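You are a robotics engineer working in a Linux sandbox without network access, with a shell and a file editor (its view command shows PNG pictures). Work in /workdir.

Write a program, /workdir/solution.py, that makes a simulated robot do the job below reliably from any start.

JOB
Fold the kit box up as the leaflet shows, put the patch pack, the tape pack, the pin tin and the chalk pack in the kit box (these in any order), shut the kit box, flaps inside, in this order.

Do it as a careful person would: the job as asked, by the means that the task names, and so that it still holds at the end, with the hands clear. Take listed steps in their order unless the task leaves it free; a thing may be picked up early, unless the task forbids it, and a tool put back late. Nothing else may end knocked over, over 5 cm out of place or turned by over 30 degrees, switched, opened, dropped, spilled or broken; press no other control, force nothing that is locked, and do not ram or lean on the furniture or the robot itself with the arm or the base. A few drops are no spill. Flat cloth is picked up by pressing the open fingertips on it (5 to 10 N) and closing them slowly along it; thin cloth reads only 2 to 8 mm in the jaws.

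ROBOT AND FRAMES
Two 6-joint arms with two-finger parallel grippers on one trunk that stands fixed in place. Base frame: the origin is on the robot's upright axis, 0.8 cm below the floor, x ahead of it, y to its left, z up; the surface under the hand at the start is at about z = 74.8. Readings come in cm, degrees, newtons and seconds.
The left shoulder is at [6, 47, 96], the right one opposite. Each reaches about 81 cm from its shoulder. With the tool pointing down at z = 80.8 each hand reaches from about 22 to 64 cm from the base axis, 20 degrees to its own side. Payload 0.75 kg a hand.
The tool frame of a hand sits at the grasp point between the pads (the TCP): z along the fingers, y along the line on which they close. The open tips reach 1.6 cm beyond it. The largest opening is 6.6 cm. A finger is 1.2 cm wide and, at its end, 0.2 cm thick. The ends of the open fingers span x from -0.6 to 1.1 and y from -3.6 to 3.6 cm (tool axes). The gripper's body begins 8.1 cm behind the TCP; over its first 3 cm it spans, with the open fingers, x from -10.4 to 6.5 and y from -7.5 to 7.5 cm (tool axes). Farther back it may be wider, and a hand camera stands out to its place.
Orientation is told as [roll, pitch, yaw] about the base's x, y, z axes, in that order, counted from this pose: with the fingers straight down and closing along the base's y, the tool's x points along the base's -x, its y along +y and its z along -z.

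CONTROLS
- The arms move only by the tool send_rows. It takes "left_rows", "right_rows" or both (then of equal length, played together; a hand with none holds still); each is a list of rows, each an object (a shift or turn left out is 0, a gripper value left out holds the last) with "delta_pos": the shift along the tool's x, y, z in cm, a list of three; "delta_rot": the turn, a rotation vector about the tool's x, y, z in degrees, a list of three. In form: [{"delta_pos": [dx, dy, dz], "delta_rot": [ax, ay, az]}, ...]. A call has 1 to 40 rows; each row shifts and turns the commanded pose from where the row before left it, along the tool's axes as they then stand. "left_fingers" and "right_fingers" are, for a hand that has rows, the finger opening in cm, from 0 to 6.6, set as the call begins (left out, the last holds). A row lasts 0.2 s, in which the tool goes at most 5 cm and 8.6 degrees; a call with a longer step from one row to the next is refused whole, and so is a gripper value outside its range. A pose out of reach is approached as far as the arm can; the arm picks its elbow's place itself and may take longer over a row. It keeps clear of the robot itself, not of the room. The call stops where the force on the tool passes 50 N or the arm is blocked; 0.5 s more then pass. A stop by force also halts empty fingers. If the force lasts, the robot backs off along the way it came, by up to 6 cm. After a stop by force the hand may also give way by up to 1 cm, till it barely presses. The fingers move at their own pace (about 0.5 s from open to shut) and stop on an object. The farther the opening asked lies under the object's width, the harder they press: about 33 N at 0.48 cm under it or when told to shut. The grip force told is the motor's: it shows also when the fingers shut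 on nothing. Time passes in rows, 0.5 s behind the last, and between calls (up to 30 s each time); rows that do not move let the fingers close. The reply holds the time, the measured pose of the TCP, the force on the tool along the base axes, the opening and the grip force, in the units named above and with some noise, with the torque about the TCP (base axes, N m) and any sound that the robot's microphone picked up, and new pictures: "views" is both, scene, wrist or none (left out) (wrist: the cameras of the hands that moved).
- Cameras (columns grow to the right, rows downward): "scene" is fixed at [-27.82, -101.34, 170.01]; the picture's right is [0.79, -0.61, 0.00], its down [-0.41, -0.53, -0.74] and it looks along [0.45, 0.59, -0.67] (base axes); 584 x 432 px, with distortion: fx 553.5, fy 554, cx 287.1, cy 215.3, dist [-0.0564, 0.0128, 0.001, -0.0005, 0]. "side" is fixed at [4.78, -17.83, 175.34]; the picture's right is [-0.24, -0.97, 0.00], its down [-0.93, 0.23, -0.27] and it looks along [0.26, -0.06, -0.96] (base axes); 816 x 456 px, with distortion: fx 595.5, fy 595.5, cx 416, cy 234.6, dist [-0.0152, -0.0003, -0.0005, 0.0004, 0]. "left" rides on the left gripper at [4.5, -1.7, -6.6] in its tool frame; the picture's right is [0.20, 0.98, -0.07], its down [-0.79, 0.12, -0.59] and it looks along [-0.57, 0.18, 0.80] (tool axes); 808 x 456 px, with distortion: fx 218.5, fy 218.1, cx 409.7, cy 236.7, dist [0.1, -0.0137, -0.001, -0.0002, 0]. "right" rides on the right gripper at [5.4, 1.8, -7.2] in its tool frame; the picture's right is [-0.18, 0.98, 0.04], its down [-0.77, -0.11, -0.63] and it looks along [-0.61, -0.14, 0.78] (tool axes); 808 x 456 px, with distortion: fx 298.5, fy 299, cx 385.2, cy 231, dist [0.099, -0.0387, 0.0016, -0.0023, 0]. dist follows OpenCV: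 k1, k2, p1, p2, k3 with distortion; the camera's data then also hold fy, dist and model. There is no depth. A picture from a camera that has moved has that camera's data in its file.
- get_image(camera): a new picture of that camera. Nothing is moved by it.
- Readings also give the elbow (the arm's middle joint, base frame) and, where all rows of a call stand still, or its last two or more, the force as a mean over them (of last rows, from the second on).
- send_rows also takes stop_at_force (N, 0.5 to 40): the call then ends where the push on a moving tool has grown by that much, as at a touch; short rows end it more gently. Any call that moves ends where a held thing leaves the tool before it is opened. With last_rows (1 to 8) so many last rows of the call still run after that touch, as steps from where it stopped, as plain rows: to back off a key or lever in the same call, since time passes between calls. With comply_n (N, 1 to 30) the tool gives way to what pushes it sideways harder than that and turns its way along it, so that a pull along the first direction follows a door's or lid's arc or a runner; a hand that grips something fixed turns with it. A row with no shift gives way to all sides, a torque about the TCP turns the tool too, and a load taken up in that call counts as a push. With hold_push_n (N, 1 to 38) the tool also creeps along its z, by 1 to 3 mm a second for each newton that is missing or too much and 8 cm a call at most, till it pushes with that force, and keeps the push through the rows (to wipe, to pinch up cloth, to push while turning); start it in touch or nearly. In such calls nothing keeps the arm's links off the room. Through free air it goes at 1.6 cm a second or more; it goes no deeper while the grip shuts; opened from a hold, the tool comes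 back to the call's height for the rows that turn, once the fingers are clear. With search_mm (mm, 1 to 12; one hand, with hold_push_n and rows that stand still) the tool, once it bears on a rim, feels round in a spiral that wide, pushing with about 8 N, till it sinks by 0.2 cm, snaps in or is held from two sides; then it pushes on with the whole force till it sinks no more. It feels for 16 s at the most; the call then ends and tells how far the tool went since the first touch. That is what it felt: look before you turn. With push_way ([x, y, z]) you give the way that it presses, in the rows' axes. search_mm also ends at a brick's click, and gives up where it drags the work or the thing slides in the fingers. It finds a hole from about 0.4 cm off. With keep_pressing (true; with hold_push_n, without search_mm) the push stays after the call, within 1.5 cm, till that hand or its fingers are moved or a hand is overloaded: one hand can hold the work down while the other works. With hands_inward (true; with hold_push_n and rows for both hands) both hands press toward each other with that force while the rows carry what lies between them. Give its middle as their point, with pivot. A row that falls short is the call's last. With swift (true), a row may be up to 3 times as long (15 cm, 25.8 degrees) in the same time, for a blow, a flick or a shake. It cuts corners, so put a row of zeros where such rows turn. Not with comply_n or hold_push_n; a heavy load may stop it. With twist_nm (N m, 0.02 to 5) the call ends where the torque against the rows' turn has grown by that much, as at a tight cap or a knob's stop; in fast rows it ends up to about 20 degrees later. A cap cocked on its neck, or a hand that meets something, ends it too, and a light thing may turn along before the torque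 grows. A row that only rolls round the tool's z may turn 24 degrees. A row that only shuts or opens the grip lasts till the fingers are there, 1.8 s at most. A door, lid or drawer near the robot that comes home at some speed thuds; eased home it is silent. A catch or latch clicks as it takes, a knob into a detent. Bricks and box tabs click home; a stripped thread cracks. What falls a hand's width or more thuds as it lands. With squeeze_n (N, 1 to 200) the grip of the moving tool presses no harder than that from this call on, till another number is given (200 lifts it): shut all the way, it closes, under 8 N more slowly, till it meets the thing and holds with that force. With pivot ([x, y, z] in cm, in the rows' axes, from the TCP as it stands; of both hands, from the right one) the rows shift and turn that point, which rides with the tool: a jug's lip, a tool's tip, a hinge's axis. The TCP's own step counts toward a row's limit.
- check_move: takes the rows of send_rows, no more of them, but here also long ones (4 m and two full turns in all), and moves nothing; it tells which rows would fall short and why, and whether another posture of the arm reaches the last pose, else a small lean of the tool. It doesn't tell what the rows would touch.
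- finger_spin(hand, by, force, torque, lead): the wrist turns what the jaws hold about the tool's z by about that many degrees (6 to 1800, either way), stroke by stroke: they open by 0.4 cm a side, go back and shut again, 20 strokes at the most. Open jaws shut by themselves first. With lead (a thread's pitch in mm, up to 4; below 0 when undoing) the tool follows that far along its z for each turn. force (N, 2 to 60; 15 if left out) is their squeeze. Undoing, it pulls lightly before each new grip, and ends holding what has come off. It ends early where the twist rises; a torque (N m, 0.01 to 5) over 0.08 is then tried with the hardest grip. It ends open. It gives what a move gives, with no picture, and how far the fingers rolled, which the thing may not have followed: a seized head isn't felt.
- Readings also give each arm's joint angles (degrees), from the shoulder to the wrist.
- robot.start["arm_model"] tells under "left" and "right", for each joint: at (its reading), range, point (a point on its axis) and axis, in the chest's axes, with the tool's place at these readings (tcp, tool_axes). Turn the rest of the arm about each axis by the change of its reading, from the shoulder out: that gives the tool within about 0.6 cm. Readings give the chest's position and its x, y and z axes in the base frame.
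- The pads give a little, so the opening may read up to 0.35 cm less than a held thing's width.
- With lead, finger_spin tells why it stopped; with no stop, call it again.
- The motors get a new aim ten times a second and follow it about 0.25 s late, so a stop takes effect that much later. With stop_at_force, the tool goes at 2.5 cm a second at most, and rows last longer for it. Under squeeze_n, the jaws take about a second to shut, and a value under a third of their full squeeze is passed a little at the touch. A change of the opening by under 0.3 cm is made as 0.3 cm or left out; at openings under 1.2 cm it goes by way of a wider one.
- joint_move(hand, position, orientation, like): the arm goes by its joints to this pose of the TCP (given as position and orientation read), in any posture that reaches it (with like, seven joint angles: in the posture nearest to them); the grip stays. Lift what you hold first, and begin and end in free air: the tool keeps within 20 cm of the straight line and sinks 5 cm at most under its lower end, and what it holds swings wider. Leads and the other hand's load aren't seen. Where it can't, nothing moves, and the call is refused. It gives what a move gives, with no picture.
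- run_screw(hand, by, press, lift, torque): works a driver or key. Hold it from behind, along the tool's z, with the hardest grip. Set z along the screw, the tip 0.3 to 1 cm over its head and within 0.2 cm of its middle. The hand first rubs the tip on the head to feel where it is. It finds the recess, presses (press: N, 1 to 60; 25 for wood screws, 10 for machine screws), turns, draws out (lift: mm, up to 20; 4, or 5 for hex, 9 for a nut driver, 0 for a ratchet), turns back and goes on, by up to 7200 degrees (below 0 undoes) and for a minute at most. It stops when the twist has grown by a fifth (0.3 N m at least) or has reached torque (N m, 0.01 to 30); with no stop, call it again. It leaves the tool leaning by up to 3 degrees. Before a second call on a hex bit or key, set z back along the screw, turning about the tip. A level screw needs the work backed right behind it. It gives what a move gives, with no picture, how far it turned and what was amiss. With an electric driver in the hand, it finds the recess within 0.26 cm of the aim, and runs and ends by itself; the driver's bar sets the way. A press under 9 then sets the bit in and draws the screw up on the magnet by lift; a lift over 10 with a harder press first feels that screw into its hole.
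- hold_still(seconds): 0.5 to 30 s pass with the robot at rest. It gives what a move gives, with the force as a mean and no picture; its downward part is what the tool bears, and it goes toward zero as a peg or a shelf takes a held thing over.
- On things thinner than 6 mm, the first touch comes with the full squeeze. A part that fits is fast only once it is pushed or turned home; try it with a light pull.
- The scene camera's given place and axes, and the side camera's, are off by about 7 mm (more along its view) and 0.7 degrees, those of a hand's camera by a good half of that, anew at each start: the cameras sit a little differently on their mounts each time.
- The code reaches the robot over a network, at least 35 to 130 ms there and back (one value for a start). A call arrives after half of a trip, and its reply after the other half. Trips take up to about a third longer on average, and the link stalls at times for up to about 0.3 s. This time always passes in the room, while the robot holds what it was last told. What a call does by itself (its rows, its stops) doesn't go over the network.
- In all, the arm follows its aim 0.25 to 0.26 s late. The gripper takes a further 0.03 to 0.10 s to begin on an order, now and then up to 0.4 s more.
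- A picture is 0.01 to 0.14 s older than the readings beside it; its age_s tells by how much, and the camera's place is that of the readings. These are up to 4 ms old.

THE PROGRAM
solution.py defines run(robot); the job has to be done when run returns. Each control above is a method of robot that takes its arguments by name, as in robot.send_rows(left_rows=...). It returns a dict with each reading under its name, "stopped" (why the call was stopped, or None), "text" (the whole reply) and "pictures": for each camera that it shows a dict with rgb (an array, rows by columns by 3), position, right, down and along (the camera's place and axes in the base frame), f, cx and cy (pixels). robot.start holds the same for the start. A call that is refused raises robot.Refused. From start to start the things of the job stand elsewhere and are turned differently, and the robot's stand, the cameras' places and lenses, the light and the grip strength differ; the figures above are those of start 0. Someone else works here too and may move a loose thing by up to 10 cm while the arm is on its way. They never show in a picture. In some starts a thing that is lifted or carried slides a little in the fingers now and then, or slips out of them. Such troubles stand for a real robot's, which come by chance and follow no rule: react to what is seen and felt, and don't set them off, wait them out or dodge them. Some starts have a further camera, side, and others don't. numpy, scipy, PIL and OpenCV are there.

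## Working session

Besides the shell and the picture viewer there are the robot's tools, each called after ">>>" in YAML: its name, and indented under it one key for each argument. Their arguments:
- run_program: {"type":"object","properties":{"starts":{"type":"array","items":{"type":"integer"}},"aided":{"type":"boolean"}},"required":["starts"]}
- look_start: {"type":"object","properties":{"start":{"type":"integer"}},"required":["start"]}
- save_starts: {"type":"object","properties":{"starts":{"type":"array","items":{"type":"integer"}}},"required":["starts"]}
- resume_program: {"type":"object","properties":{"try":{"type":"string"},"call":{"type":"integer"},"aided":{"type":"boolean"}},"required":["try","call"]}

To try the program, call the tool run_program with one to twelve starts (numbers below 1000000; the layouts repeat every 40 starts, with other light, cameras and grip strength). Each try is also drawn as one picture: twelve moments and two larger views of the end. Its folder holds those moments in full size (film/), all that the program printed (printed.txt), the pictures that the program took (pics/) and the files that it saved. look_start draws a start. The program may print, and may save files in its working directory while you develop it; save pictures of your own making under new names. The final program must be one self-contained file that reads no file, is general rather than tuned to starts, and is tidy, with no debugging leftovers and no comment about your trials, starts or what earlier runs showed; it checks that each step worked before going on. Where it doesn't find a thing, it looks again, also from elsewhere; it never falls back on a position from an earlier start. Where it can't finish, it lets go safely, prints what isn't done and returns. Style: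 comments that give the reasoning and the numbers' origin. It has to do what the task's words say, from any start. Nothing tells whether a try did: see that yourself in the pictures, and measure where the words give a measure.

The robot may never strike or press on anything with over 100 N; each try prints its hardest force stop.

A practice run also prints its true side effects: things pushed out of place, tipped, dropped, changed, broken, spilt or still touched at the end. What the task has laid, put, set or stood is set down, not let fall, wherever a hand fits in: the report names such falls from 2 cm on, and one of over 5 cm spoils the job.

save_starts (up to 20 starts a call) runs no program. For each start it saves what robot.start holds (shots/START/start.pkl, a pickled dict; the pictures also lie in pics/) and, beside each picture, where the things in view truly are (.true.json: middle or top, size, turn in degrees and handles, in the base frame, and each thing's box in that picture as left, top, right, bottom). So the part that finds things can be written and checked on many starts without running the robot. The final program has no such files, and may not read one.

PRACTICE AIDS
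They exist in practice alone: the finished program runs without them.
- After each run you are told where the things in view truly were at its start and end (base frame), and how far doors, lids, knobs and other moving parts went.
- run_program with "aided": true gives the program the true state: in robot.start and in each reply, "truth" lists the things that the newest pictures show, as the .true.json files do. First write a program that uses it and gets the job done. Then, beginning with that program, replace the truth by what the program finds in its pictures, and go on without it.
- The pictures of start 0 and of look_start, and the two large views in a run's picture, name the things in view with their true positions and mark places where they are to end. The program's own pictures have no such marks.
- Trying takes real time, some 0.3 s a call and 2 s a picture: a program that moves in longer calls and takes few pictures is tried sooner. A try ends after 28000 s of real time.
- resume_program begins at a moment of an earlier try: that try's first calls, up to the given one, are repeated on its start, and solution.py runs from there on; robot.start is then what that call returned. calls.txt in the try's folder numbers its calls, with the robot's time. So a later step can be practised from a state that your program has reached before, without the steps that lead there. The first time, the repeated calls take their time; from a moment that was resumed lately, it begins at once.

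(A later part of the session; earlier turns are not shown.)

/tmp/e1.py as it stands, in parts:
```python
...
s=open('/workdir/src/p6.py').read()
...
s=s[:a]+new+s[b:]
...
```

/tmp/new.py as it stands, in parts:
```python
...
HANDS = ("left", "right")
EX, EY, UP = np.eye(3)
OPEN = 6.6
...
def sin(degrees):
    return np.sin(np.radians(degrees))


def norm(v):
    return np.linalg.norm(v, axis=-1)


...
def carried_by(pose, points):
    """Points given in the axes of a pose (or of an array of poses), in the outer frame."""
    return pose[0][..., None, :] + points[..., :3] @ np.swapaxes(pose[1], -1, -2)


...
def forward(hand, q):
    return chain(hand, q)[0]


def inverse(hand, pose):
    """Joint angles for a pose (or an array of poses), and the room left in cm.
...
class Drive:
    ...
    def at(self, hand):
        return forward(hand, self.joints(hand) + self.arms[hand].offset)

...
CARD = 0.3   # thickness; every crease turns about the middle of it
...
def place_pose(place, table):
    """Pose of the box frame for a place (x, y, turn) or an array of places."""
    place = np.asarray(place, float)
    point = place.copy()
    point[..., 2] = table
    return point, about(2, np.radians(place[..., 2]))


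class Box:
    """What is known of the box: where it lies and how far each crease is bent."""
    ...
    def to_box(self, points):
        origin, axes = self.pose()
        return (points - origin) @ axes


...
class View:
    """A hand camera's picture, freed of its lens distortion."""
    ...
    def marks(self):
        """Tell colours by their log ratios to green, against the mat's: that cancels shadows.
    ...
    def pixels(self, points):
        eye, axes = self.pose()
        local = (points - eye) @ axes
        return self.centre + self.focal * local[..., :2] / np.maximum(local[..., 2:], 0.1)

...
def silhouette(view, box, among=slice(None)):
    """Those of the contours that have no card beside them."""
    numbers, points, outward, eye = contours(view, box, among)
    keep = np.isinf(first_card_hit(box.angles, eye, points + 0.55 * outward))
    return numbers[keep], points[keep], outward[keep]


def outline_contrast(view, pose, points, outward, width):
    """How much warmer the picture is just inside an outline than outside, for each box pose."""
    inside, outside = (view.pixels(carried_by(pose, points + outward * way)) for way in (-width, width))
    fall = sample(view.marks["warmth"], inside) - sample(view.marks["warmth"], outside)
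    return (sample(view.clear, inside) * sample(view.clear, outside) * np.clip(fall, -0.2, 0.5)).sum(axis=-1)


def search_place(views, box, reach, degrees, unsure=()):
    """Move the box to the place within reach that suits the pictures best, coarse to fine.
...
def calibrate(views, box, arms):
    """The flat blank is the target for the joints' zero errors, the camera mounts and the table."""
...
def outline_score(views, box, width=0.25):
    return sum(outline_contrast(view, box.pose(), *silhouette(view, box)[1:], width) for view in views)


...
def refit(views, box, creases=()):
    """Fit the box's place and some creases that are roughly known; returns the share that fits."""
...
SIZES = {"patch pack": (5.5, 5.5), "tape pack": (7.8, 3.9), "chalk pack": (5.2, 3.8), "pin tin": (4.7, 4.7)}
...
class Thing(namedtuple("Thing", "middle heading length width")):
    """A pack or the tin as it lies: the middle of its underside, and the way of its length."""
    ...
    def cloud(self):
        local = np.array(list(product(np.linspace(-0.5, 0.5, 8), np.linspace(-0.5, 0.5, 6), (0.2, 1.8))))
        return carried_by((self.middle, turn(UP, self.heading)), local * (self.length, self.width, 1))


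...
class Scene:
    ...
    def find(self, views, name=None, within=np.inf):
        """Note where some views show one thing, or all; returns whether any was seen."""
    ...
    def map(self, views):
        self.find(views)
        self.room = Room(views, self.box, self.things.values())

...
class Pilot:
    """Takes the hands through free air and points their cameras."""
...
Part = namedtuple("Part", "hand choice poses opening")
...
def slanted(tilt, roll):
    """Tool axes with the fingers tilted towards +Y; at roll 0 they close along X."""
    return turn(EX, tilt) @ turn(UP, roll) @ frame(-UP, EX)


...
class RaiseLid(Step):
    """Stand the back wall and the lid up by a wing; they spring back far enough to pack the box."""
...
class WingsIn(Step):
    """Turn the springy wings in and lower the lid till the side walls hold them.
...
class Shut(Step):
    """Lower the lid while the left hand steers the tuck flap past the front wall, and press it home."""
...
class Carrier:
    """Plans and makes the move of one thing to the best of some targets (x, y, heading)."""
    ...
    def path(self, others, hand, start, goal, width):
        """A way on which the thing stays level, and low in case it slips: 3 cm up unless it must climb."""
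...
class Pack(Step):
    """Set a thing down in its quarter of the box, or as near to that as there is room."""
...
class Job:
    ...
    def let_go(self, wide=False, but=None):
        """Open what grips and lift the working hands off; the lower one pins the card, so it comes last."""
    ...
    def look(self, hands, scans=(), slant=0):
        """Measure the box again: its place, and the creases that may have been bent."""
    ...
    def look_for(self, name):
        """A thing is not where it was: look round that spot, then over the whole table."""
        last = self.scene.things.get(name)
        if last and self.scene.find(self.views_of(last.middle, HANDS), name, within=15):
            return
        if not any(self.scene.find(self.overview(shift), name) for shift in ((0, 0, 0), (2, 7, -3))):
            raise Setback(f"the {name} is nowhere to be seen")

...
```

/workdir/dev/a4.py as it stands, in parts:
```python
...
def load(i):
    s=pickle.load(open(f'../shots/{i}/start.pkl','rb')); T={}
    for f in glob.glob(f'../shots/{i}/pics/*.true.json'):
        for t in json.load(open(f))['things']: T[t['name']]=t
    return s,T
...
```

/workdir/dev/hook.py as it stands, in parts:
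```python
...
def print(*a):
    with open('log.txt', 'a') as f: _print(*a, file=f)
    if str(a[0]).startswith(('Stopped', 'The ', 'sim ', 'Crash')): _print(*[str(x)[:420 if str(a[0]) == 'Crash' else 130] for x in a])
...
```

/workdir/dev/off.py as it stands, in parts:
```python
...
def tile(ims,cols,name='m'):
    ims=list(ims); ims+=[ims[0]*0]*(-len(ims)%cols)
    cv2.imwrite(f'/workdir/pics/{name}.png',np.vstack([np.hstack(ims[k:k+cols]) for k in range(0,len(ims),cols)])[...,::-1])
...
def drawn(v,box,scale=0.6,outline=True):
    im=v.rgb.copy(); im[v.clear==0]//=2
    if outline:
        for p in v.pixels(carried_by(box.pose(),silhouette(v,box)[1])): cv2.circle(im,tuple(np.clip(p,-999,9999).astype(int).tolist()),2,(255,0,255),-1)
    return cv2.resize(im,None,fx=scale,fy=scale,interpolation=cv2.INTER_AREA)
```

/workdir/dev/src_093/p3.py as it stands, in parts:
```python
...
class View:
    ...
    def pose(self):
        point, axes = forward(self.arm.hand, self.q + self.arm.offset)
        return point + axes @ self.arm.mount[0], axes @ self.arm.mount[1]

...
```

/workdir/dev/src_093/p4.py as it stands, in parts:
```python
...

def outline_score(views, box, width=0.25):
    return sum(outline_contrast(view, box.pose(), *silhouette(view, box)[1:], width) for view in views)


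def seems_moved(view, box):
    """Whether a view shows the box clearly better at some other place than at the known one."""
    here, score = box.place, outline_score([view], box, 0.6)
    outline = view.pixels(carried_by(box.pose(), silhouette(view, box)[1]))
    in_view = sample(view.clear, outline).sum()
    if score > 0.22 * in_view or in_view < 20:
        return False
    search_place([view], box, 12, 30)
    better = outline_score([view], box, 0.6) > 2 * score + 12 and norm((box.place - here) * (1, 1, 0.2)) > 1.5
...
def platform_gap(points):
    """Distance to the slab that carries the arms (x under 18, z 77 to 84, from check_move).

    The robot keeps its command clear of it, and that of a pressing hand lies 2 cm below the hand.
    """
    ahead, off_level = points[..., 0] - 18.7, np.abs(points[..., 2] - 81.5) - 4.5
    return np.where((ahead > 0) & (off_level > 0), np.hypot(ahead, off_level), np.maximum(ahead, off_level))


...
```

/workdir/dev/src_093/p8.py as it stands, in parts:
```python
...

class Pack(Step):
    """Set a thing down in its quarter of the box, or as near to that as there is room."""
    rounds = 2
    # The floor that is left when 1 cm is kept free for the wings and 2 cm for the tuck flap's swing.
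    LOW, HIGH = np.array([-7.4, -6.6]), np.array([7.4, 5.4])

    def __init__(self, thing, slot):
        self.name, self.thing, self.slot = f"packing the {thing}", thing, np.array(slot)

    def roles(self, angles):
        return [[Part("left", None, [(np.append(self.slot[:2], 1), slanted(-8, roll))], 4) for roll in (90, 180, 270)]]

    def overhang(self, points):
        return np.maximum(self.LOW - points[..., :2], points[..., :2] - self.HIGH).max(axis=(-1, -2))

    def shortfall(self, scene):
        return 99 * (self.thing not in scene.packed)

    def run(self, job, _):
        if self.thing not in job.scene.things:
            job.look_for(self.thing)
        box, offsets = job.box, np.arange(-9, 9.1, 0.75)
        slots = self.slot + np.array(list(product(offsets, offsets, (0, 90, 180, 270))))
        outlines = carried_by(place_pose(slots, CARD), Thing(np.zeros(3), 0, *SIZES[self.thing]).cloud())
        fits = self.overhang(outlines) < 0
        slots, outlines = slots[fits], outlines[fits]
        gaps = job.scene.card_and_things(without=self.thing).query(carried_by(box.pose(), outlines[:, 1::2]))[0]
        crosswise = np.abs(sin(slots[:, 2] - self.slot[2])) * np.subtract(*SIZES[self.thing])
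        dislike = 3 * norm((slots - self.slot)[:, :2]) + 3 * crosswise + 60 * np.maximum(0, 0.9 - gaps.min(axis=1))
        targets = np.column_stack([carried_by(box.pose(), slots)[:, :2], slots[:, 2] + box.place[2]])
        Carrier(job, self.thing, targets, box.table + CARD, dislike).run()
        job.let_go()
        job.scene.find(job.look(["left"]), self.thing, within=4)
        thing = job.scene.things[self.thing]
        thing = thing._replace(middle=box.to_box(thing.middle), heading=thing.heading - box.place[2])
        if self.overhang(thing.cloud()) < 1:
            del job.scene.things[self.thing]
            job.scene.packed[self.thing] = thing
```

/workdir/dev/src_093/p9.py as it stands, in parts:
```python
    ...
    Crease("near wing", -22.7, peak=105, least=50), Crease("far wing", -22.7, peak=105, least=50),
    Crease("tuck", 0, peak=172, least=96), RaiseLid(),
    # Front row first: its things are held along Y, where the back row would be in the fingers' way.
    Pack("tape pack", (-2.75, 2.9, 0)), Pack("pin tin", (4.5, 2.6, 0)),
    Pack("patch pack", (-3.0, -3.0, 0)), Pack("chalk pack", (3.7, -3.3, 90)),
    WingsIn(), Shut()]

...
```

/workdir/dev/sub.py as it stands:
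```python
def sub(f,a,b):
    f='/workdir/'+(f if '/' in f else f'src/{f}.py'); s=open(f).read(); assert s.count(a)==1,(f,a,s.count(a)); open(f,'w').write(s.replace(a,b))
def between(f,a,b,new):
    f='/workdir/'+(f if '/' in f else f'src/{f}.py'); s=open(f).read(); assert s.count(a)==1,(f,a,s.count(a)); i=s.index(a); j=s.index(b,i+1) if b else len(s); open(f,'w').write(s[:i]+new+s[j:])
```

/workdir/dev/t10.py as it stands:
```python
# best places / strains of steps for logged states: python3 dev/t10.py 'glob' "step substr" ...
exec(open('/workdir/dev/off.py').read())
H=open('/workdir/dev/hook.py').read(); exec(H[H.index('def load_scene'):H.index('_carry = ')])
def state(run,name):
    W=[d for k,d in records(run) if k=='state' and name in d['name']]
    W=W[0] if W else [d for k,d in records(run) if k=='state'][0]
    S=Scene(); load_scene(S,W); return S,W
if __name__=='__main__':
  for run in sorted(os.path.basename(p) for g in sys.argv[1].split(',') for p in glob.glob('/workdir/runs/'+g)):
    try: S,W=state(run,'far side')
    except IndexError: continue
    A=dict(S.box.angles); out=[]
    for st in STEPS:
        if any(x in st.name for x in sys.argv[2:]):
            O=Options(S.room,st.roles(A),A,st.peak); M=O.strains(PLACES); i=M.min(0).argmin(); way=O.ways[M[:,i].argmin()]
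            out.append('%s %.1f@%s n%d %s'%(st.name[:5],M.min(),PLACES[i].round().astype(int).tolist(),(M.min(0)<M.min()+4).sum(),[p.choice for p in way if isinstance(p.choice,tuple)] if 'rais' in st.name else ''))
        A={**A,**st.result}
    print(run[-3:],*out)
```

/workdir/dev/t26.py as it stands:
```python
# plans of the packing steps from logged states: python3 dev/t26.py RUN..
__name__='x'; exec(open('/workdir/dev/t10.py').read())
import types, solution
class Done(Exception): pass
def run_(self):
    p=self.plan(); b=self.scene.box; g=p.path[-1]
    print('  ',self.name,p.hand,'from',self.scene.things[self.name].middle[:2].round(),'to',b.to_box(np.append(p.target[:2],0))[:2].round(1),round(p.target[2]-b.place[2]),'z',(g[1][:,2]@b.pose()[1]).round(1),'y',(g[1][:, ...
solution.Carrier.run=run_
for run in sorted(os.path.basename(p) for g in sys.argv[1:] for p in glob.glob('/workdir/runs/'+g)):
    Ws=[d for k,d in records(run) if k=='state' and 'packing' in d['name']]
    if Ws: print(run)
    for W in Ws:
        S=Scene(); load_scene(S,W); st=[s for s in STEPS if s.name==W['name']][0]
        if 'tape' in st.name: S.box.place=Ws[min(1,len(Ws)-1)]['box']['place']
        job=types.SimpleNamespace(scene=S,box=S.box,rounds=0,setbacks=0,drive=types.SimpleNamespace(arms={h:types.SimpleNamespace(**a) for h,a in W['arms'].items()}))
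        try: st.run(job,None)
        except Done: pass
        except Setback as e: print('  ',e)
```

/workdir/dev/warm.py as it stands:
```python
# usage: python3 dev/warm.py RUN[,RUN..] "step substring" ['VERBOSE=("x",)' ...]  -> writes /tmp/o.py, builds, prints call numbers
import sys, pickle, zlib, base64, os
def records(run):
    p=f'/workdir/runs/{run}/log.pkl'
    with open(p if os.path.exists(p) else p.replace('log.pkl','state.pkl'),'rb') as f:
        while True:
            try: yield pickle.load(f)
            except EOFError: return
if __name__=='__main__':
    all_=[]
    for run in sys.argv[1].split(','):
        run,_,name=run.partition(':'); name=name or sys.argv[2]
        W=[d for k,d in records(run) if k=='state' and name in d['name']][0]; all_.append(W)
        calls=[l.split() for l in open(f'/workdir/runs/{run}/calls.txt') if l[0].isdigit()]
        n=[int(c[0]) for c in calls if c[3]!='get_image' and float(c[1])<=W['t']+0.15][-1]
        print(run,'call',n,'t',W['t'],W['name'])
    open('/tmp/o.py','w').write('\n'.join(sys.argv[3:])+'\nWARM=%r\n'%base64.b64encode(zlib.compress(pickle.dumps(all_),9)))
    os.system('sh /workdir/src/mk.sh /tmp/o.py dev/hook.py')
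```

```bash
cd /workdir; cat dev/off.py | head -30; sed -i 's/^import types, solution/import types/; s/^solution.Carrier.run/Carrier.run/' dev/t26.py; python3 dev/t26.py '093*'
```

```text
# offline helpers: load src + pickled views
import pickle,types,sys,glob,time,os
for p in '123456789':
    if os.path.exists(f'/workdir/src/p{p}.py'): exec(compile(open(f'/workdir/src/p{p}.py').read(),f'/workdir/src/p{p}.py','exec'))
np.set_printoptions(precision=2,suppress=True,linewidth=170)
def mkviews(D,arms):
    V=[]
    for d in D:
        v=View.__new__(View); v.__dict__.update(d); v.arm=arms[d['arm']]
        if v.rgb.ndim<3: v.rgb=cv2.imdecode(v.rgb,1); v.clear=cv2.imdecode(v.clear,0)
        v.note_mat()
        V.append(v)
    return V
def survey(st):
    D,M,T=pickle.load(open(f'/workdir/runs/044_start{st}/views.pkl','rb'))
    arms={h:types.SimpleNamespace(hand=h,offset=np.zeros(6),mount=M[h],mat_colours=[]) for h in HANDS}
    return mkviews(D,arms),arms,T
def tile(ims,cols,name='m'):
    ims=list(ims); ims+=[ims[0]*0]*(-len(ims)%cols)
    cv2.imwrite(f'/workdir/pics/{name}.png',np.vstack([np.hstack(ims[k:k+cols]) for k in range(0,len(ims),cols)])[...,::-1])
ST=(40,53,44,66,74,51)
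_solve=Arm.solve
def solve(self,pose):
    q,room=inverse(self.hand,pose)
    if room<-0.5: print('  REACH',np.degrees(q).round(),pose[0],[f.name for f in __import__('traceback').extract_stack()[-7:-2]])
    return _solve(self,pose)
Arm.solve=solve
_plan=Carrier.plan
def plan(self):
    p=_plan(self)
093_start201
   tape pack left from [40. 51.] to [-2.8  2.9] 0 z [ 0.  0. -1.] y [0. 1. 0.] strain 2.5
   pin tin left from [36. 59.] to [4.5 2.6] 180 z [ 0.  0. -1.] y [-0. -1.  0.] strain 2.6
   patch pack left from [54. 13.] to [-3. -3.] 270 z [-0.2 -0.2 -1. ] y [ 1.   0.  -0.2] strain 16.8
   chalk pack left from [32. 33.] to [ 3.7 -3.3] 180 z [ 0.3  0.  -1. ] y [-0.  1.  0.] strain 7.8
093_start202
   tape pack left from [40. 57.] to [-2.8  2.9] 0 z [ 0.  0. -1.] y [-0. -1.  0.] strain 2.8
   pin tin left from [43. 17.] to [4.5 2.6] 90 z [ 0.5 -0.  -0.9] y [0. 1. 0.] strain 3.5
   patch pack left from [36. 23.] to [-3. -3.] 270 z [ 0.   0.3 -1. ] y [ 1. -0.  0.] strain 4.4
   chalk pack left from [38. 31.] to [ 3.7 -3.3] 180 z [ 0.5 -0.  -0.9] y [0. 1. 0.] strain 9.8
093_start203
   tape pack left from [40. 27.] to [-2.7  2.9] 0 z [ 0.  0. -1.] y [-0. -1.  0.] strain 2.6
   pin tin left from [56. 19.] to [4.5 2.6] 90 z [ 0.3  0.  -1. ] y [ 0. -1.  0.] strain 3.1
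   patch pack left from [34. 35.] to [-3. -3.] 270 z [ 0.  0. -1.] y [ 1. -0.  0.] strain 2.8
   chalk pack left from [40. 49.] to [ 3.7 -4. ] 180 z [ 0.7 -0.  -0.7] y [-0. -1.  0.] strain 12.3
093_start204
   tape pack left from [40. 47.] to [-2.8  2.9] 0 z [-0.3  0.  -1. ] y [0. 1. 0.] strain 2.7
   pin tin left from [36. 27.] to [4.5 2.6] 90 z [-0.3  0.  -1. ] y [0. 1. 0.] strain 3.1
   patch pack left from [34. 35.] to [-3. -3.] 270 z [ 0.  -0.3 -1. ] y [1. 0. 0.] strain 2.9
   chalk pack left from [54. 22.] to [ 3.7 -3.3] 360 z [ 0.  -0.3 -1. ] y [1. 0. 0.] strain 10.2
093_start206
   tape pack left from [52. 29.] to [-2.7  2.9] 180 z [-0.5  0.  -0.9] y [-0. -1.  0.] strain 4.9
   pin tin left from [46. 47.] to [ 3.8 -2.6] 90 z [ 0.3 -0.  -1. ] y [0. 1. 0.] strain 19.3
   patch pack left from [46. 39.] to [-3. -3.] 0 z [-0.  -0.3 -1. ] y [ 1. -0.  0.] strain 3.7
   chalk pack left from [48. 55.] to [ 3.7 -3.3] 90 z [ 0.  -0.3 -1. ] y [ 1. -0.  0.] strain 51.1
093_start207
   tape pack left from [42. 32.] to [-2.8  2.9] 180 z [-0.3  0.  -1. ] y [0. 1. 0.] strain 2.7
   pin tin left from [32. 37.] to [4.5 2.6] 180 z [ 0.  0. -1.] y [0. 1. 0.] strain 3.0
   patch pack left from [32. 29.] to [-3. -3.] 90 z [ 0.  0. -1.] y [ 1. -0.  0.] strain 3.4
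   chalk pack left from [55. 25.] to [ 3.7 -3.3] 180 z [-0.  -0.5 -0.9] y [ 1. -0.  0.] strain 10.1
093_start208
   tape pack left from [36. 21.] to [-2.7  2.9] 180 z [-0.3 -0.  -1. ] y [ 0. -1.  0.] strain 2.5
   pin tin left from [30. 25.] to [4.5 2.6] 0 z [ 0.  0. -1.] y [-0.  1.  0.] strain 2.9
   patch pack left from [26. 16.] to [-3. -3.] 0 z [ 0.  0. -1.] y [ 1. -0.  0.] strain 2.5
   chalk pack left from [50. 15.] to [ 3.7 -3.3] 360 z [-0.  -0.3 -1. ] y [ 1. -0.  0.] strain 13.4
093_start209
   tape pack left from [54. 17.] to [-2.8  2.9] 0 z [-0.3  0.  -1. ] y [-0.  1.  0.] strain 3.3
   pin tin left from [38. 21.] to [4.5 2.6] 180 z [ 0.  0. -1.] y [0. 1. 0.] strain 3.5
   patch pack left from [26. 33.] to [-2.2 -3. ] 270 z [-0.  -0.3 -1. ] y [ 1. -0.  0.] strain 4.9
   chalk pack left from [30. 25.] to [ 4.4 -4. ] 360 z [ 0.5  0.  -0.9] y [-0.  1.  0.] strain 13.1
093_start210
   tape pack left from [32. 31.] to [-2.7  2.9] 0 z [ 0.  0. -1.] y [0. 1. 0.] strain 3.0
   pin tin left from [36. 37.] to [ 3.8 -2.6] 180 z [ 0.3 -0.  -1. ] y [-0. -1.  0.] strain 18.5
   patch pack left from [40. 25.] to [-3. -3.] 180 z [ 0.  0. -1.] y [ 1. -0.  0.] strain 2.7
   chalk pack left from [52. 15.] to [ 3.7 -3.3] 270 z [-0.  -0.3 -1. ] y [ 1. -0.  0.] strain 54.7
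```

```bash
cd /workdir; cat > /tmp/e2.py <<'EOF'
exec(open('/workdir/dev/sub.py').read())
between('p8','class Pack(Step):',None,'''class Pack(Step):
    """Set a thing down in its quarter of the box, or as near to that as there is room."""
    rounds = 2
    # Middle and heading. Front row first: its things are held along Y, where the back row would be in the way.
    SLOTS = {"tape pack": (-2.9, 2.9, 0), "pin tin": (4.5, 2.6, 0),
             "patch pack": (-3.0, -3.0, 0), "chalk pack": (3.7, -3.3, 90)}
    # The floor that is left when 1 cm is kept free for the wings and 2 cm for the tuck flap's swing.
    LOW, HIGH = np.array([-7.4, -6.6]), np.array([7.4, 5.4])

    def __init__(self, thing):
        self.name, self.thing, self.slot = f"packing the {thing}", thing, np.array(self.SLOTS[thing])

    def roles(self, angles):
        return [[Part("left", None, [(np.append(self.slot[:2], 1), slanted(-8, roll))], 4) for roll in (90, 180, 270)]]

    @staticmethod
    def lying_in(slots, name):
        return carried_by(place_pose(slots, CARD), Thing(np.zeros(3), 0, *SIZES[name]).cloud())

    def overhang(self, points):
        return np.maximum(self.LOW - points[..., :2], points[..., :2] - self.HIGH).max(axis=(-1, -2))

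    def crowding(self, points, packed):
        """The cost of coming within 1 cm of a packed thing, or of the slot of one that is still to come."""
        cost = 0
        for name in self.SLOTS.keys() - {self.thing}:
            taken = packed[name].cloud() if name in packed else self.lying_in(self.SLOTS[name], name)
            gaps = np.maximum(taken.min(axis=0) - points.max(axis=1), points.min(axis=1) - taken.max(axis=0))
            cost += (30 if name in packed else 10) * np.maximum(0, 1 - gaps[:, :2].max(axis=1)) ** 2
        return cost

    def shortfall(self, scene):
        return 99 * (self.thing not in scene.packed)

    def run(self, job, _):
        if self.thing not in job.scene.things:
            job.look_for(self.thing)
        box, offsets = job.box, np.arange(-3, 3.1, 0.5)
        slots = self.slot + np.array(list(product(offsets, offsets, (0, 90, 180, 270))))
        slots = slots[self.overhang(self.lying_in(slots, self.thing)) < 0]
        crosswise = np.abs(sin(slots[:, 2] - self.slot[2])) * np.subtract(*SIZES[self.thing])
        dislike = (3 * norm((slots - self.slot)[:, :2]) + 3 * crosswise
                   + self.crowding(self.lying_in(slots, self.thing), job.scene.packed))
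        targets = np.column_stack([carried_by(box.pose(), slots)[:, :2], slots[:, 2] + box.place[2]])
        Carrier(job, self.thing, targets, box.table + CARD, dislike).run()
        job.let_go()
        job.scene.find(job.look(["left"]), self.thing, within=4)
        thing = job.scene.things[self.thing]
        heading = 0 if self.thing == "pin tin" else thing.heading - box.place[2]
        thing = thing._replace(middle=box.to_box(thing.middle), heading=heading)
        if self.overhang(thing.cloud()) < 1:
            del job.scene.things[self.thing]
            job.scene.packed[self.thing] = thing


''')
between('p9','    # Front row first: its things','    WingsIn(), Shut()]','')
sub('p9','''least=96), RaiseLid(),
    WingsIn(), Shut()]''','''least=96), RaiseLid(),
    *map(Pack, Pack.SLOTS), WingsIn(), Shut()]''')
EOF
python3 /tmp/e2.py; python3 dev/t26.py '093*' | awk '{print $1,$2,$8,$9,$10,$11,$NF}' | paste - - - - - | cut -c1-220; cat src/p3.py; sh dev/sm.sh 093_start212 | head
```

```text
093_start201      093_start201	tape pack [-2.9 2.9] 0 z 2.4	pin tin [4.5 2.6] 0 z 2.7	patch pack [-3. -3.] 270 z 16.8	chalk pack [ 3.7 -3.8] 90 7.7
093_start202      093_start202	tape pack [-2.9 2.9] 0 z 2.7	pin tin [4.5 2.6] 90 z 3.5	patch pack [-3. -3.] 270 z 3.5	chalk pack [ 3.7 -3.3] 180 8.2
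093_start203      093_start203	tape pack [-2.9 2.9] 0 z 2.6	pin tin [4.5 2.6] 90 z 3.1	patch pack [-3. -3.] 270 z 2.8	chalk pack [ 3.7 -3.8] 180 10.9
093_start204      093_start204	tape pack [-2.9 2.9] 0 z 2.7	pin tin [4.5 2.6] 90 z 3.1	patch pack [-3. -3.] 270 z 2.9	chalk pack [ 3.7 -3.8] 90 9.4
093_start206      093_start206	tape pack [-2.9 2.9] 180 z 4.9	pin tin [5. 2.6] 90 z 15.0	patch pack [-3. -3.] 0 z 4.5	chalk pack [ 0.7 -3.3] 90 333.7
093_start207      093_start207	tape pack [-2.9 2.9] 180 z 2.7	pin tin [4.5 2.6] 180 z 3.1	patch pack [-3. -3.] 90 z 3.4	chalk pack [ 3.7 -3.8] 90 8.1
093_start208      093_start208	tape pack [-2.9 2.9] 180 z 2.4	pin tin [4.5 2.6] 0 z 2.9	patch pack [-3. -3.] 0 z 2.9	chalk pack [ 3.7 -3.8] 90 10.9
093_start209      093_start209	tape pack [-2.9 2.9] 0 z 3.2	pin tin [4.5 2.6] 0 z 3.5	patch pack [-3. -3.5] 0 z 4.2	chalk pack [ 3.7 -3.8] 270 8.8
093_start210      093_start210	tape pack [-2.9 2.9] 0 z 2.9	pin tin [5. 2.6] 0 z 4.7	patch pack [-3. -3.] 180 z 3.0	chalk pack [ 0.7 -3.3] 90 374.6
# ---------------------------------------------------------------- pictures

def arm_spheres(hand, q, opening):
    """Centres and radii of spheres that cover the hand and the forearm."""
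    pose, points, _ = chain(hand, q)
    spheres = hand_spheres(opening)
    forearm = np.linspace(points[2], points[3], 7)[:-1]
    return np.vstack([carried_by(pose, spheres), forearm]), np.append(spheres[:, 3], [3.5] * 6)


def camera_mount(reply, hand):
    """The hand camera's pose in the hand's axes, as the robot tells it."""
    picture = reply["pictures"][hand]
    point, axes = read_pose(reply, hand)
    camera_axes = np.column_stack([picture["right"], picture["down"], picture["along"]])
    return (picture["position"] - point) @ axes, Rotation.from_matrix(axes.T @ camera_axes).as_matrix()


def sample(image, pixels):
    """Values of an image at an array of pixel positions (0 outside)."""
    shape = pixels.shape[:-1] + image.shape[2:]
    if not pixels.size:
        return np.zeros(shape)
    return cv2.remap(image, np.float32(pixels).reshape(len(pixels), -1, 2), None, cv2.INTER_LINEAR).reshape(shape)


class View:
    """A hand camera's picture, freed of its lens distortion."""

    def __init__(self, drive, hand):
        picture = drive.reply["pictures"][hand]
        self.arm, self.q = drive.arms[hand], drive.joints(hand)
        self.focal = np.array([picture["f"], picture.get("fy", picture["f"])])
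        self.centre = np.array([picture["cx"], picture["cy"]])
        lens = np.array([[self.focal[0], 0, self.centre[0]], [0, self.focal[1], self.centre[1]], [0, 0, 1]])
        distortion = np.asarray(picture.get("dist", np.zeros(5)), float)
        rgb = np.asarray(picture["rgb"], np.uint8)
        self.rgb = cv2.undistort(rgb, lens, distortion)
        framed = cv2.undistort(np.full(rgb.shape[:2], 255, np.uint8), lens, distortion) == 255
        self.clear = ndimage.binary_erosion(framed & ~self.hidden(drive), iterations=2).astype(np.uint8)
        self.note_mat()

    def note_mat(self):
        """Of all large things the green mat has the least red; that gives this camera's cast."""
        coarse = cv2.GaussianBlur(self.rgb.astype(np.float32), (0, 0), 3)[self.clear > 0] + 10
        red = coarse[:, 0] / coarse[:, 1]
        mat = coarse[red <= np.percentile(red, 6)]
        self.arm.mat_colours.append(np.append(np.median(mat[:, ::2] / mat[:, 1:2], axis=0), np.median(mat[:, 1])))

    @cached_property
    def marks(self):
        """Tell colours by their log ratios to green, against the mat's: that cancels shadows.

        In red, card then has 0.2 to 0.4 and the patch pack 0.6 to 0.9; in blue, the tape pack has
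        0.3 to 0.6 and the chalk pack -0.4 to -1. Warmth is about 0.15 on the mat and 0.35 to 0.9 on
        the tin's white label. With such ranges each thing gets a strict mark (1) and a lax one (0).
        Glare bleaches a pack's top, so a third mark (2) takes in the pale parts that adjoin its colour.
        """
        mat_red, mat_blue, brightness = np.percentile(self.arm.mat_colours, 35, axis=0)
        red, green, blue = cv2.split(cv2.GaussianBlur(self.rgb.astype(np.float32), (0, 0), 0.9) + 10)
        redness, blueness = np.log(red / green / mat_red), np.log(blue / green / mat_blue)
        mat = (redness < 0.085) & (blueness < 0.2) & (self.clear > 0)
        if mat.mean() > 0.02:
            brightness = np.median(green[mat])
        warmth = np.float32((red - 0.92 * mat_red * green) / (0.6 * brightness))
        marks = {"warmth": warmth, "shade": np.log(green), "mat": mat}
        for name, values, limits in (("patch pack", redness * (redness > -blueness), (0.41, 0.52)),
                                     ("tape pack", blueness, (0.16, 0.24)),
                                     ("chalk pack", -blueness * (redness > 0.15), (0.27, 0.45)),
                                     ("pin tin", warmth, (0.25, 0.45))):
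            marks[name, 0], marks[name, 1] = (values > limit for limit in limits)
            count, labels = cv2.connectedComponents(np.uint8(marks[name, 0] | (warmth > 0.45)))
            marks[name, 2] = (np.bincount(labels[marks[name, 0]], minlength=count) > 0.15 * np.bincount(labels.flat))[labels]
        return marks

    def pose(self):
        point, axes = forward(self.arm.hand, self.q + self.arm.offset)
        return point + axes @ self.arm.mount[0], axes @ self.arm.mount[1]

    def pixels(self, points):
        eye, axes = self.pose()
        local = (points - eye) @ axes
        return self.centre + self.focal * local[..., :2] / np.maximum(local[..., 2:], 0.1)

    def rays(self, pixels):
        across = (pixels - self.centre) / self.focal
        return unit(np.concatenate([across, np.ones_like(across[..., :1])], axis=-1)) @ self.pose()[1].T

    def hidden(self, drive):
        """The pixels that this hand's own fingers or the other arm may cover."""
        hand, second = self.arm.hand, drive.arms[other(self.arm.hand)]
        centres, radii = arm_spheres(second.hand, second.q + second.offset, drive.opening(second.hand))
        half = drive.opening(hand) / 2
        fingers = np.vstack([np.linspace((0.3, side * (half + 0.2), 0, 1.0), (x, side * (half + 1.7), -8, 2.3), 16)
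                             for side, x in product((1, -1), (1.4, -1.5))])
        centres = np.vstack([centres, carried_by(drive.at(hand), fingers)]) - self.pose()[0]
        radii = np.append(radii + 1.5, fingers[:, 3])
        rows, columns = self.rgb.shape[:2]
        rays = self.rays(np.dstack(np.meshgrid(np.arange(2, columns, 4), np.arange(2, rows, 4))))
        covered = (rays @ centres.T > np.sqrt(np.maximum(norm(centres) ** 2 - radii ** 2, 0))).any(axis=-1)
        return cv2.resize(covered.astype(np.uint8), (columns, rows)) > 0


calibrate .76
find () {} True
calibrate .49
calibrate .76
find () {} True
calibrate .49
Stopped: the flat blank was not found in the pictures Not done: far side; folding up the near side; folding up the inner; far back ear; turn
sim 385 real 256
```

```bash
cd /workdir; ls runs/094_start212 runs/093_start212; ls runs/093_start212/pics | wc -l; ls runs/093_start212/pics | head -70 | tr '\n' ' '; grep -h calibrate runs/09[123]*/log.txt | awk '{print $2}' | paste - - | tr '\n' ';'; sed -n 75,157p src/p5.py
```

```text
runs/093_start212:
calls.txt
film
film.png
log.pkl
log.txt
pics
printed.txt
solution.py

runs/094_start212:
calls.txt
film
film.png
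log.txt
printed.txt
solution.py
116
000_left.json 000_left.png 000_right.json 000_right.png 000_scene.json 000_scene.png 000_side.json 000_side.png 003_left.json 003_left.png 007_left.json 007_left.png 011_left.json 011_left.png 014_left.json 014_left.png 018_right.json 018_right.png 021_right.json 021_right.png 025_right.json 025_right.png 029_right.json 029_right.png 033_right.json 033_right.png 037_right.json 037_right.png 041_right.json 041_right.png 045_right.json 045_right.png 052_right.json 052_right.png 056_right.json 056_right.png 061_right.json 061_right.png 065_right.json 065_right.png 069_right.json 069_right.png 072_right.json 072_right.png 076_right.json 076_right.png 080_left.json 080_left.png 083_left.json 083_left.png 087_left.json 087_left.png 091_left.json 091_left.png 094_left.json 094_left.png 098_left.json 098_left.png 101_left.json 101_left.png 105_left.json 105_left.png 109_left.json 109_left.png 112_left.json 112_left.png 115_left.json 115_left.png 119_left.json 119_left.png 0.94	0.93;0.94	0.92;0.95	0.86;0.95	0.91;0.89	0.86;0.94	0.91;0.95	0.88;0.94	0.93;0.94	0.77;0.85	0.80;0.94	0.93;0.95	0.93;0.94	0.92;0.95	0.87;0.95	0.90;0.89	0.87;0.95	0.90;0.95	0.77;0.96	0.89;0.86	0.81;0.95	0.92;0.88	0.83;0.96	0.93;0.96	0.93;0.92	0.83;0.95	0.93;0.90	0.76;0.95	0.94;0.95	0.92;0.76	0.49;0.76	0.49;    def route(self, hand, pose, opening):
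        """The lowest clear joint track to a pose, and its gap.

        Leaning the upper arm back lifts the track. The wrist rolls on the way, or else at the outset.
        """
        start, goal = self.drive.arms[hand].q, self.drive.arms[hand].solve(pose)
        wanted = min(2.5, self.gap(hand, [start, goal], opening) - 0.2)
        routes = []
        lifts = (7, 0), (9, 5), (15, 0), (20, 12), (28, 0), (38, 22), (50, 15)
        for (lean, draw), roll in [((0, 0), start[5]), *product(lifts, (start[5], goal[5]))]:
            lift = np.radians([0, -lean, draw, 0, 0, 0])
            lifted = [np.clip(q + lift, np.radians(JOINT_LOW - 2), np.radians(JOINT_HIGH + 2)) for q in (start, goal)]
            lifted[0][5] = roll
            corners = [start] + lifted * (lean > 0) + [goal]
            track = [a + (b - a) * t for a, b in zip(corners, corners[1:])
                     for t in np.linspace(0, 1, 2 + int(np.degrees(norm((b - a) * [2, 2, 2, 1, 1, 1])) / 8))[1:]]
            routes.append((self.gap(hand, track, opening), track))
            if routes[-1][0] >= wanted:
                break
        return max(routes, key=lambda route: route[0])

    def travel(self, hand, pose, fingers=None):
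        widest = max(self.drive.opening(hand), fingers or 0)
        gap, track = self.route(hand, pose, widest)
        if gap < min(1, self.gap(hand, track, widest, berth=-99)) and pose is not self.REST[hand]:
            self.make_room(hand)
            _, track = self.route(hand, pose, widest)
        at_start, on_the_way = (self.gap(hand, qs, widest, berth=0) for qs in ([self.drive.arms[hand].q], track))
        if on_the_way < min(0, at_start) - 0.6:
            raise OutOfReach(f"the {hand} hand has no free way to {pose[0].round().tolist()}")
        self.drive.play({hand: track + track[-1:]}, **({} if fingers is None else {hand + "_fingers": fingers}))

    def park(self, hand):
        if norm(self.drive.aim(hand)[0] - self.REST[hand][0]) > 4:
            self.travel(hand, self.REST[hand])

    def make_room(self, hand):
        """Send the other hand to its rest unless it is at work; this one may have to leave first."""
        if other(hand) not in self.at_work:
            try:
                self.park(other(hand))
            except Setback:
                self.park(hand)
                self.park(other(hand))

    def view_from(self, hand, pose, fingers=OPEN):
        self.travel(hand, pose, float(fingers))
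        self.drive.resend(hand)
        self.drive.move(hand, views="wrist")
        return View(self.drive, hand)

    def views_from(self, hand, poses):
        """One view more or less does not matter, so those that cannot be had are left out."""
        views = []
        for pose in poses:
            try:
                views.append(self.view_from(hand, pose))
            except Setback as setback:
                print(f"  a view is left out: {setback}")
        return views

    def viewpoints(self, hand, target, seen_at):
        """Free poses that have a target at one of the given points of the tool frame."""
        bearing, found = bearing_from(hand, target), []
        for point, tilt, swing, heading in product(seen_at, (0, 18, 35, 50), (0, 50, -50), range(-180, 180, 30)):
            axes = leaning(bearing + swing, tilt, heading)
            pose = target - axes @ point, axes
            q, room = inverse(hand, pose)
            looks_down = (axes @ self.drive.arms[hand].mount[1])[2, 2] < -cos(75)
            if (tilt or not swing) and looks_down and room > 1 and self.gap(hand, [q], OPEN, berth=-99) > 3:
                found.append(pose)
        return found


def most_varied(hand, poses, count):
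    """So many of the poses that differ most in their joint angles, sorted by wrist roll."""
    joints = np.reshape([inverse(hand, pose)[0] for pose in poses], (-1, 6)) * [2, 2, 2, 1.5, 2, 1]
    chosen = [0][:len(poses)]
    while len(chosen) < min(count, len(poses)):
        chosen.append(norm(joints[:, None] - joints[chosen]).min(axis=1).argmax())
    return [poses[i] for i in sorted(chosen, key=lambda i: joints[i, 5])]
```

```bash
cd /workdir; sed -n 30,70p dev/off.py; cat > dev/t27.py <<'EOF'
# rebuild the calibration views of a run from its pictures: python3 dev/t27.py RUN
exec(open('/workdir/dev/off.py').read())
import json
def cal_views(run,count=27):
    P='/workdir/runs/%s/pics/'%run; D=[d for k,d in records(run) if k=='find'][0]
    arms={}
    for h in HANDS:
        f=sorted(glob.glob(P+'*_%s.json'%h))[1]; j=json.load(open(f)); q=[v for v in D['views'] if v['arm']==h][0]['q']; p,a=forward(h,q)
        C=np.column_stack([j['right'],j['down'],j['along']])
        arms[h]=types.SimpleNamespace(hand=h,offset=np.zeros(6),mount=((np.array(j['position'])-p)@a,Rotation.from_matrix(a.T@C).as_matrix()),mat_colours=[],q=inverse(h,Pilot.REST[h])[0])
    V=[]
    for f in sorted(glob.glob(P+'*_left.json')+glob.glob(P+'*_right.json'),key=lambda f:int(os.path.basename(f).split('_')[0]))[2:2+count]:
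        h='left' if 'left' in f else 'right'; j=json.load(open(f)); j['rgb']=cv2.imread(f[:-4]+'png')[...,::-1]
        a=Rotation.from_matrix(np.column_stack([j['right'],j['down'],j['along']])).as_matrix()@arms[h].mount[1].T; pose=np.array(j['position'])-a@arms[h].mount[0],a
        d=types.SimpleNamespace(reply={'pictures':{h:j}},arms=arms,joints=lambda h:inverse(h,pose)[0],opening=lambda h:OPEN,at=lambda h:pose)
        V.append(View(d,h))
    return V,arms,D
if __name__=='__main__':
    V,arms,D=cal_views(sys.argv[1]); box=Box(74.5); box.place=np.array([38.,-15,0])
    search_place([v for v in V[:9] if v.arm.hand=='right'],box,24,60); print(box.place)
    print(calibrate(V[:9],box,arms.values()),box.place,box.table,[np.degrees(a.offset) for a in arms.values()])
    print(calibrate(V,box,arms.values()),box.place,box.table,[np.degrees(a.offset) for a in arms.values()])
    print({k:v for k,v in D['truth'].items() if k=='kit box'})
    ims=[]
    for v in V:
        im=v.rgb.copy(); im[v.clear==0]//=2
        for p in v.pixels(carried_by(box.pose(),silhouette(v,box)[1])): cv2.circle(im,tuple(np.clip(p,-99,2000).astype(int).tolist()),2,(255,0,0),-1)
        ims.append(cv2.resize(im,(404,228),interpolation=cv2.INTER_AREA))
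    tile([ims[i] for i in (0,1,4,5,6,8,9,11,13,15,17,19,21,23,25,26)],4)
EOF
python3 dev/t27.py 093_start212
```

```text
    p=_plan(self)
    if os.environ.get('V'): print(' plan',self.name,p.hand,p.pick[0],p.pick[1][:,2],p.target,round(p.strain,1))
    return p
Carrier.plan=plan
_travel=Pilot.travel
def travel(self,hand,pose,fingers=None):
    try: _travel(self,hand,pose,fingers)
    except Setback:
        for q in (self.drive.arms[hand].q,inverse(hand,pose)[0]):
            c,r=arm_spheres(hand,q,OPEN); S=self.scene; G=np.array([S.room.gap(c),S.card_and_things().query(c)[0],c[:,2]-S.box.table])-r
            print(' WAY',G.min(1),G.argmin(1),round(self.gap(hand,[q],OPEN),1),round(self.route(hand,pose,OPEN)[0],1))
        raise
Pilot.travel=travel
sys.path.insert(0,'/workdir/dev')
from warm import records
TN = {'front': 'front wall', 'rim': 'wall top', 'inner': 'inner wall', 'back': 'back wall', 'lid': 'lid', 'tuck': 'lid flap'}
for a, b in (('far', 'left'), ('near', 'right')):
    TN.update({a + ' side': b + ' side', a + ' front ear': b + ' front ear', a + ' back ear': b + ' back ear', a + ' wing': b + ' lid wing'})
def short(n): return ''.join(w[0] for w in n.split()) if ' ' in n else n[:2]
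def unpack(d):
    arms={h:types.SimpleNamespace(hand=h,offset=a[0],mount=a[1],mat_colours=list(a[2])) for h,a in d['arms'].items()}
    V=mkviews(d['views'],arms); box=Box(d['before'][2]); box.place=d['before'][0].copy(); box.angles=dict(d['before'][1])
    A={n:d['truth']['kit box '+t]['now'] for n,t in TN.items() if 'kit box '+t in d['truth']}
    return V,box,A
def drawn(v,box,scale=0.6,outline=True):
    im=v.rgb.copy(); im[v.clear==0]//=2
    if outline:
        for p in v.pixels(carried_by(box.pose(),silhouette(v,box)[1])): cv2.circle(im,tuple(np.clip(p,-999,9999).astype(int).tolist()),2,(255,0,255),-1)
    return cv2.resize(im,None,fx=scale,fy=scale,interpolation=cv2.INTER_AREA)
[ 30.5  -26.36 -12.66]
0.7625 [ 28.7  -21.85 -15.27] 74.09962064886966 [array([-0.63,  0.2 ,  0.27, -0.43,  3.93,  2.31]), array([-0.62, -0.25, -0.38,  3.71, -1.13,  2.11])]
0.49623430962343096 [ 28.66 -21.51 -15.67] 74.18139415410499 [array([0.04, 0.14, 0.21, 0.89, 0.95, 5.53]), array([-1.12, -0.11,  0.07,  3.55, -1.64,  1.99])]
{'kit box': {'name': 'kit box', 'centre': [28.0, -21.8, 74.5], 'size': [17.3, 16.3, 0.3], 'yaw': 164.0, 'tilt': 0, 'foot_top_z': [74.3, 74.6], 't': 39.6}}
```

View /workdir/pics/m.png

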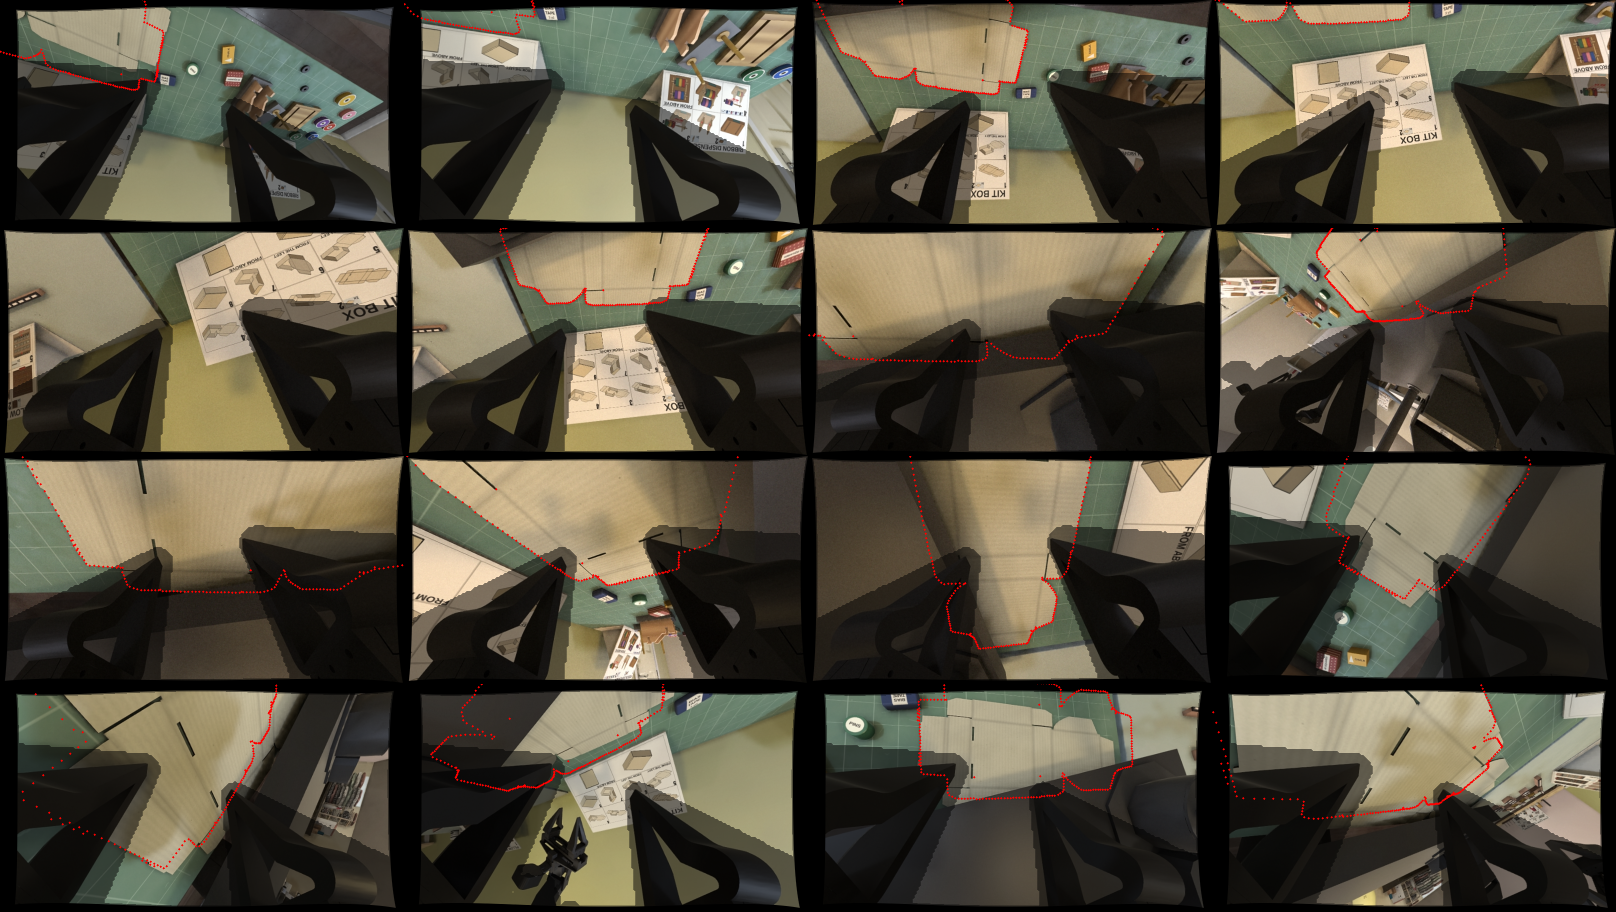

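```bash
cd /workdir; cat > /tmp/e3.py <<'EOF'
exec(open('/workdir/dev/sub.py').read())
sub('p3','''        """The pixels that this hand's own fingers or the other arm may cover."""''','''        """The pixels that this hand's own fingers, the other arm or the platform under the arms may cover."""''')
sub('p3','''        centres = np.vstack([centres, carried_by(drive.at(hand), fingers)]) - self.pose()[0]
''','''        eye = self.pose()[0]
        centres = np.vstack([centres, carried_by(drive.at(hand), fingers)]) - eye
''')
sub('p3','''        return cv2.resize(covered''','''        covered |= rays @ np.cross(EY, PLATFORM_EDGE - eye) > 0
        return cv2.resize(covered''')
sub('p3','''            marks[name, 2] = (np.bincount(labels[marks[name, 0]], minlength=count) > 0.15 * np.bincount(labels.flat))[labels]
''','''            coloured = np.bincount(labels[marks[name, 0]], minlength=count)
            marks[name, 2] = (coloured > 0.15 * np.bincount(labels.flat))[labels]
''')
sub('p3','''def arm_spheres(hand''','''PLATFORM_EDGE = np.array([18.7, 0, 84])   # top front edge of the slab that carries the arms, from check_move


def arm_spheres(hand''')
sub('p4','''def outline_score(views, box, width=0.25):
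    return sum(outline_contrast(view, box.pose(), *silhouette(view, box)[1:], width) for view in views)
''','''def outline_score(views, box, width=0.25):
    return sum(outline_contrast(view, box.pose(), *silhouette(view, box)[1:], width) for view in views)


def search_wrist_errors(views, box, arm):
    """The fit may lock on to false edges unless it begins within about 2 degrees of the truth."""
    own, scores = [view for view in views if view.arm is arm], {}
    for wrist in product(np.radians([-6, -3, 0, 3, 6]), repeat=3):
        arm.offset = np.array([0, 0, 0, *wrist])
        scores[wrist] = outline_score(own, box, 0.8)
    arm.offset = np.array([0, 0, 0, *max(scores, key=scores.get)])
''')
sub('p4','''    """Distance to the slab that carries the arms (x under 18, z 77 to 84, from check_move).''','''    """Distance to the slab that carries the arms, which is 7 cm thick.''')
sub('p4','''    ahead, off_level = points[..., 0] - 18.7, np.abs(points[..., 2] - 81.5) - 4.5
''','''    ahead, off_level = points[..., 0] - PLATFORM_EDGE[0], np.abs(points[..., 2] - PLATFORM_EDGE[2] + 2.5) - 4.5
''')
EOF
python3 /tmp/e3.py; cat > dev/t28.py <<'EOF'
__name__='x'; exec(open('/workdir/dev/t27.py').read())
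for run in sys.argv[1:]:
    V,arms,D=cal_views(run); box=Box(74.5); box.place=np.array([38.,-15,0]); M={h:a.mount for h,a in arms.items()}
    search_place([v for v in V[:9] if v.arm.hand=='right'],box,24,60)
    s1=calibrate(V[:9],box,arms.values()); t0=time.time()
    for a in arms.values(): a.mount=M[a.hand]; search_wrist_errors(V,box,a)
    c=[np.degrees(a.offset[3:]) for a in arms.values()]
    s2=calibrate(V,box,arms.values()); t=time.time()-t0
    W=[d for k,d in records(run) if k=='state']
    T=D['truth'].get('kit box')
    print(run[-3:],'%.2f %.2f'%(s1,s2),[round(refit([v for v in V if v.arm is a],box),2) for a in arms.values()],'dplace',box.place-[*T['centre'][:2],T['yaw']-180],round(box.table-T['foot_top_z'][0],2),round(t))
    for a,cc in zip(arms.values(),c): print('    ',cc,np.degrees(a.offset).round(1),'vs old',np.degrees(a.offset-W[0]['arms'][a.hand]['offset']).round(1) if W else '')
    ims=[drawn(v,box,0.5) for v in V]; tile([ims[i] for i in (0,8,9,13,19,21,23,25,26)],3)
EOF
python3 dev/t28.py 093_start201 093_start208 091_start193 093_start212
```

```text
201 0.95 0.92 [np.float64(0.91), np.float64(0.93)] dplace [0.04 0.17 0.41] -0.11 11
     [0. 0. 0.] [-0.6  0.  -0.3  1.9  0.9 -3.3] vs old [ 0.  0. -0. -0. -0.  0.]
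     [ 0.  0. -3.] [ 0.5  0.4  0.  -0.7 -1.1 -2.7] vs old [ 0.   0.1 -0.1 -0.   0.  -0. ]
208 0.94 0.79 [np.float64(0.73), np.float64(0.83)] dplace [ 0.02 -0.03 -0.27] 0.27 9
     [ 0.  0. -3.] [ 1.  -0.1 -0.3 -2.2  0.7 -2.3] vs old [ 0.   0.2 -0.2  0.   0.  -0. ]
     [-3.  0.  3.] [ 0.7 -0.3 -0.1 -1.9  0.7  0.2] vs old [-0.   0.1 -0.  -0.1 -0.   0.2]
193 0.94 0.86 [np.float64(0.86), np.float64(0.86)] dplace [-0.05  0.21 -0.16] 0.0 10
     [0. 0. 0.] [ 0.7  0.4 -0.6 -1.3  1.6 -0.8] vs old [ 0.   0.  -0.1 -0.   0.   0. ]
     [ 3.  0. -3.] [-0.8  0.2 -0.1  2.4  0.1 -1.7] vs old [-0.   0.   0.  -0.  -0.  -0.1]
212 0.76 0.77 [np.float64(0.75), np.float64(0.78)] dplace [0.36 0.57 0.98] -0.11 10
     [ 3.  0. -3.] [-1.5  0.6  0.1  6.4 -0.7 -1. ] vs old 
     [ 3. -3.  3.] [-0.4 -0.2  0.1  3.6 -1.6  2.1] vs old 
```

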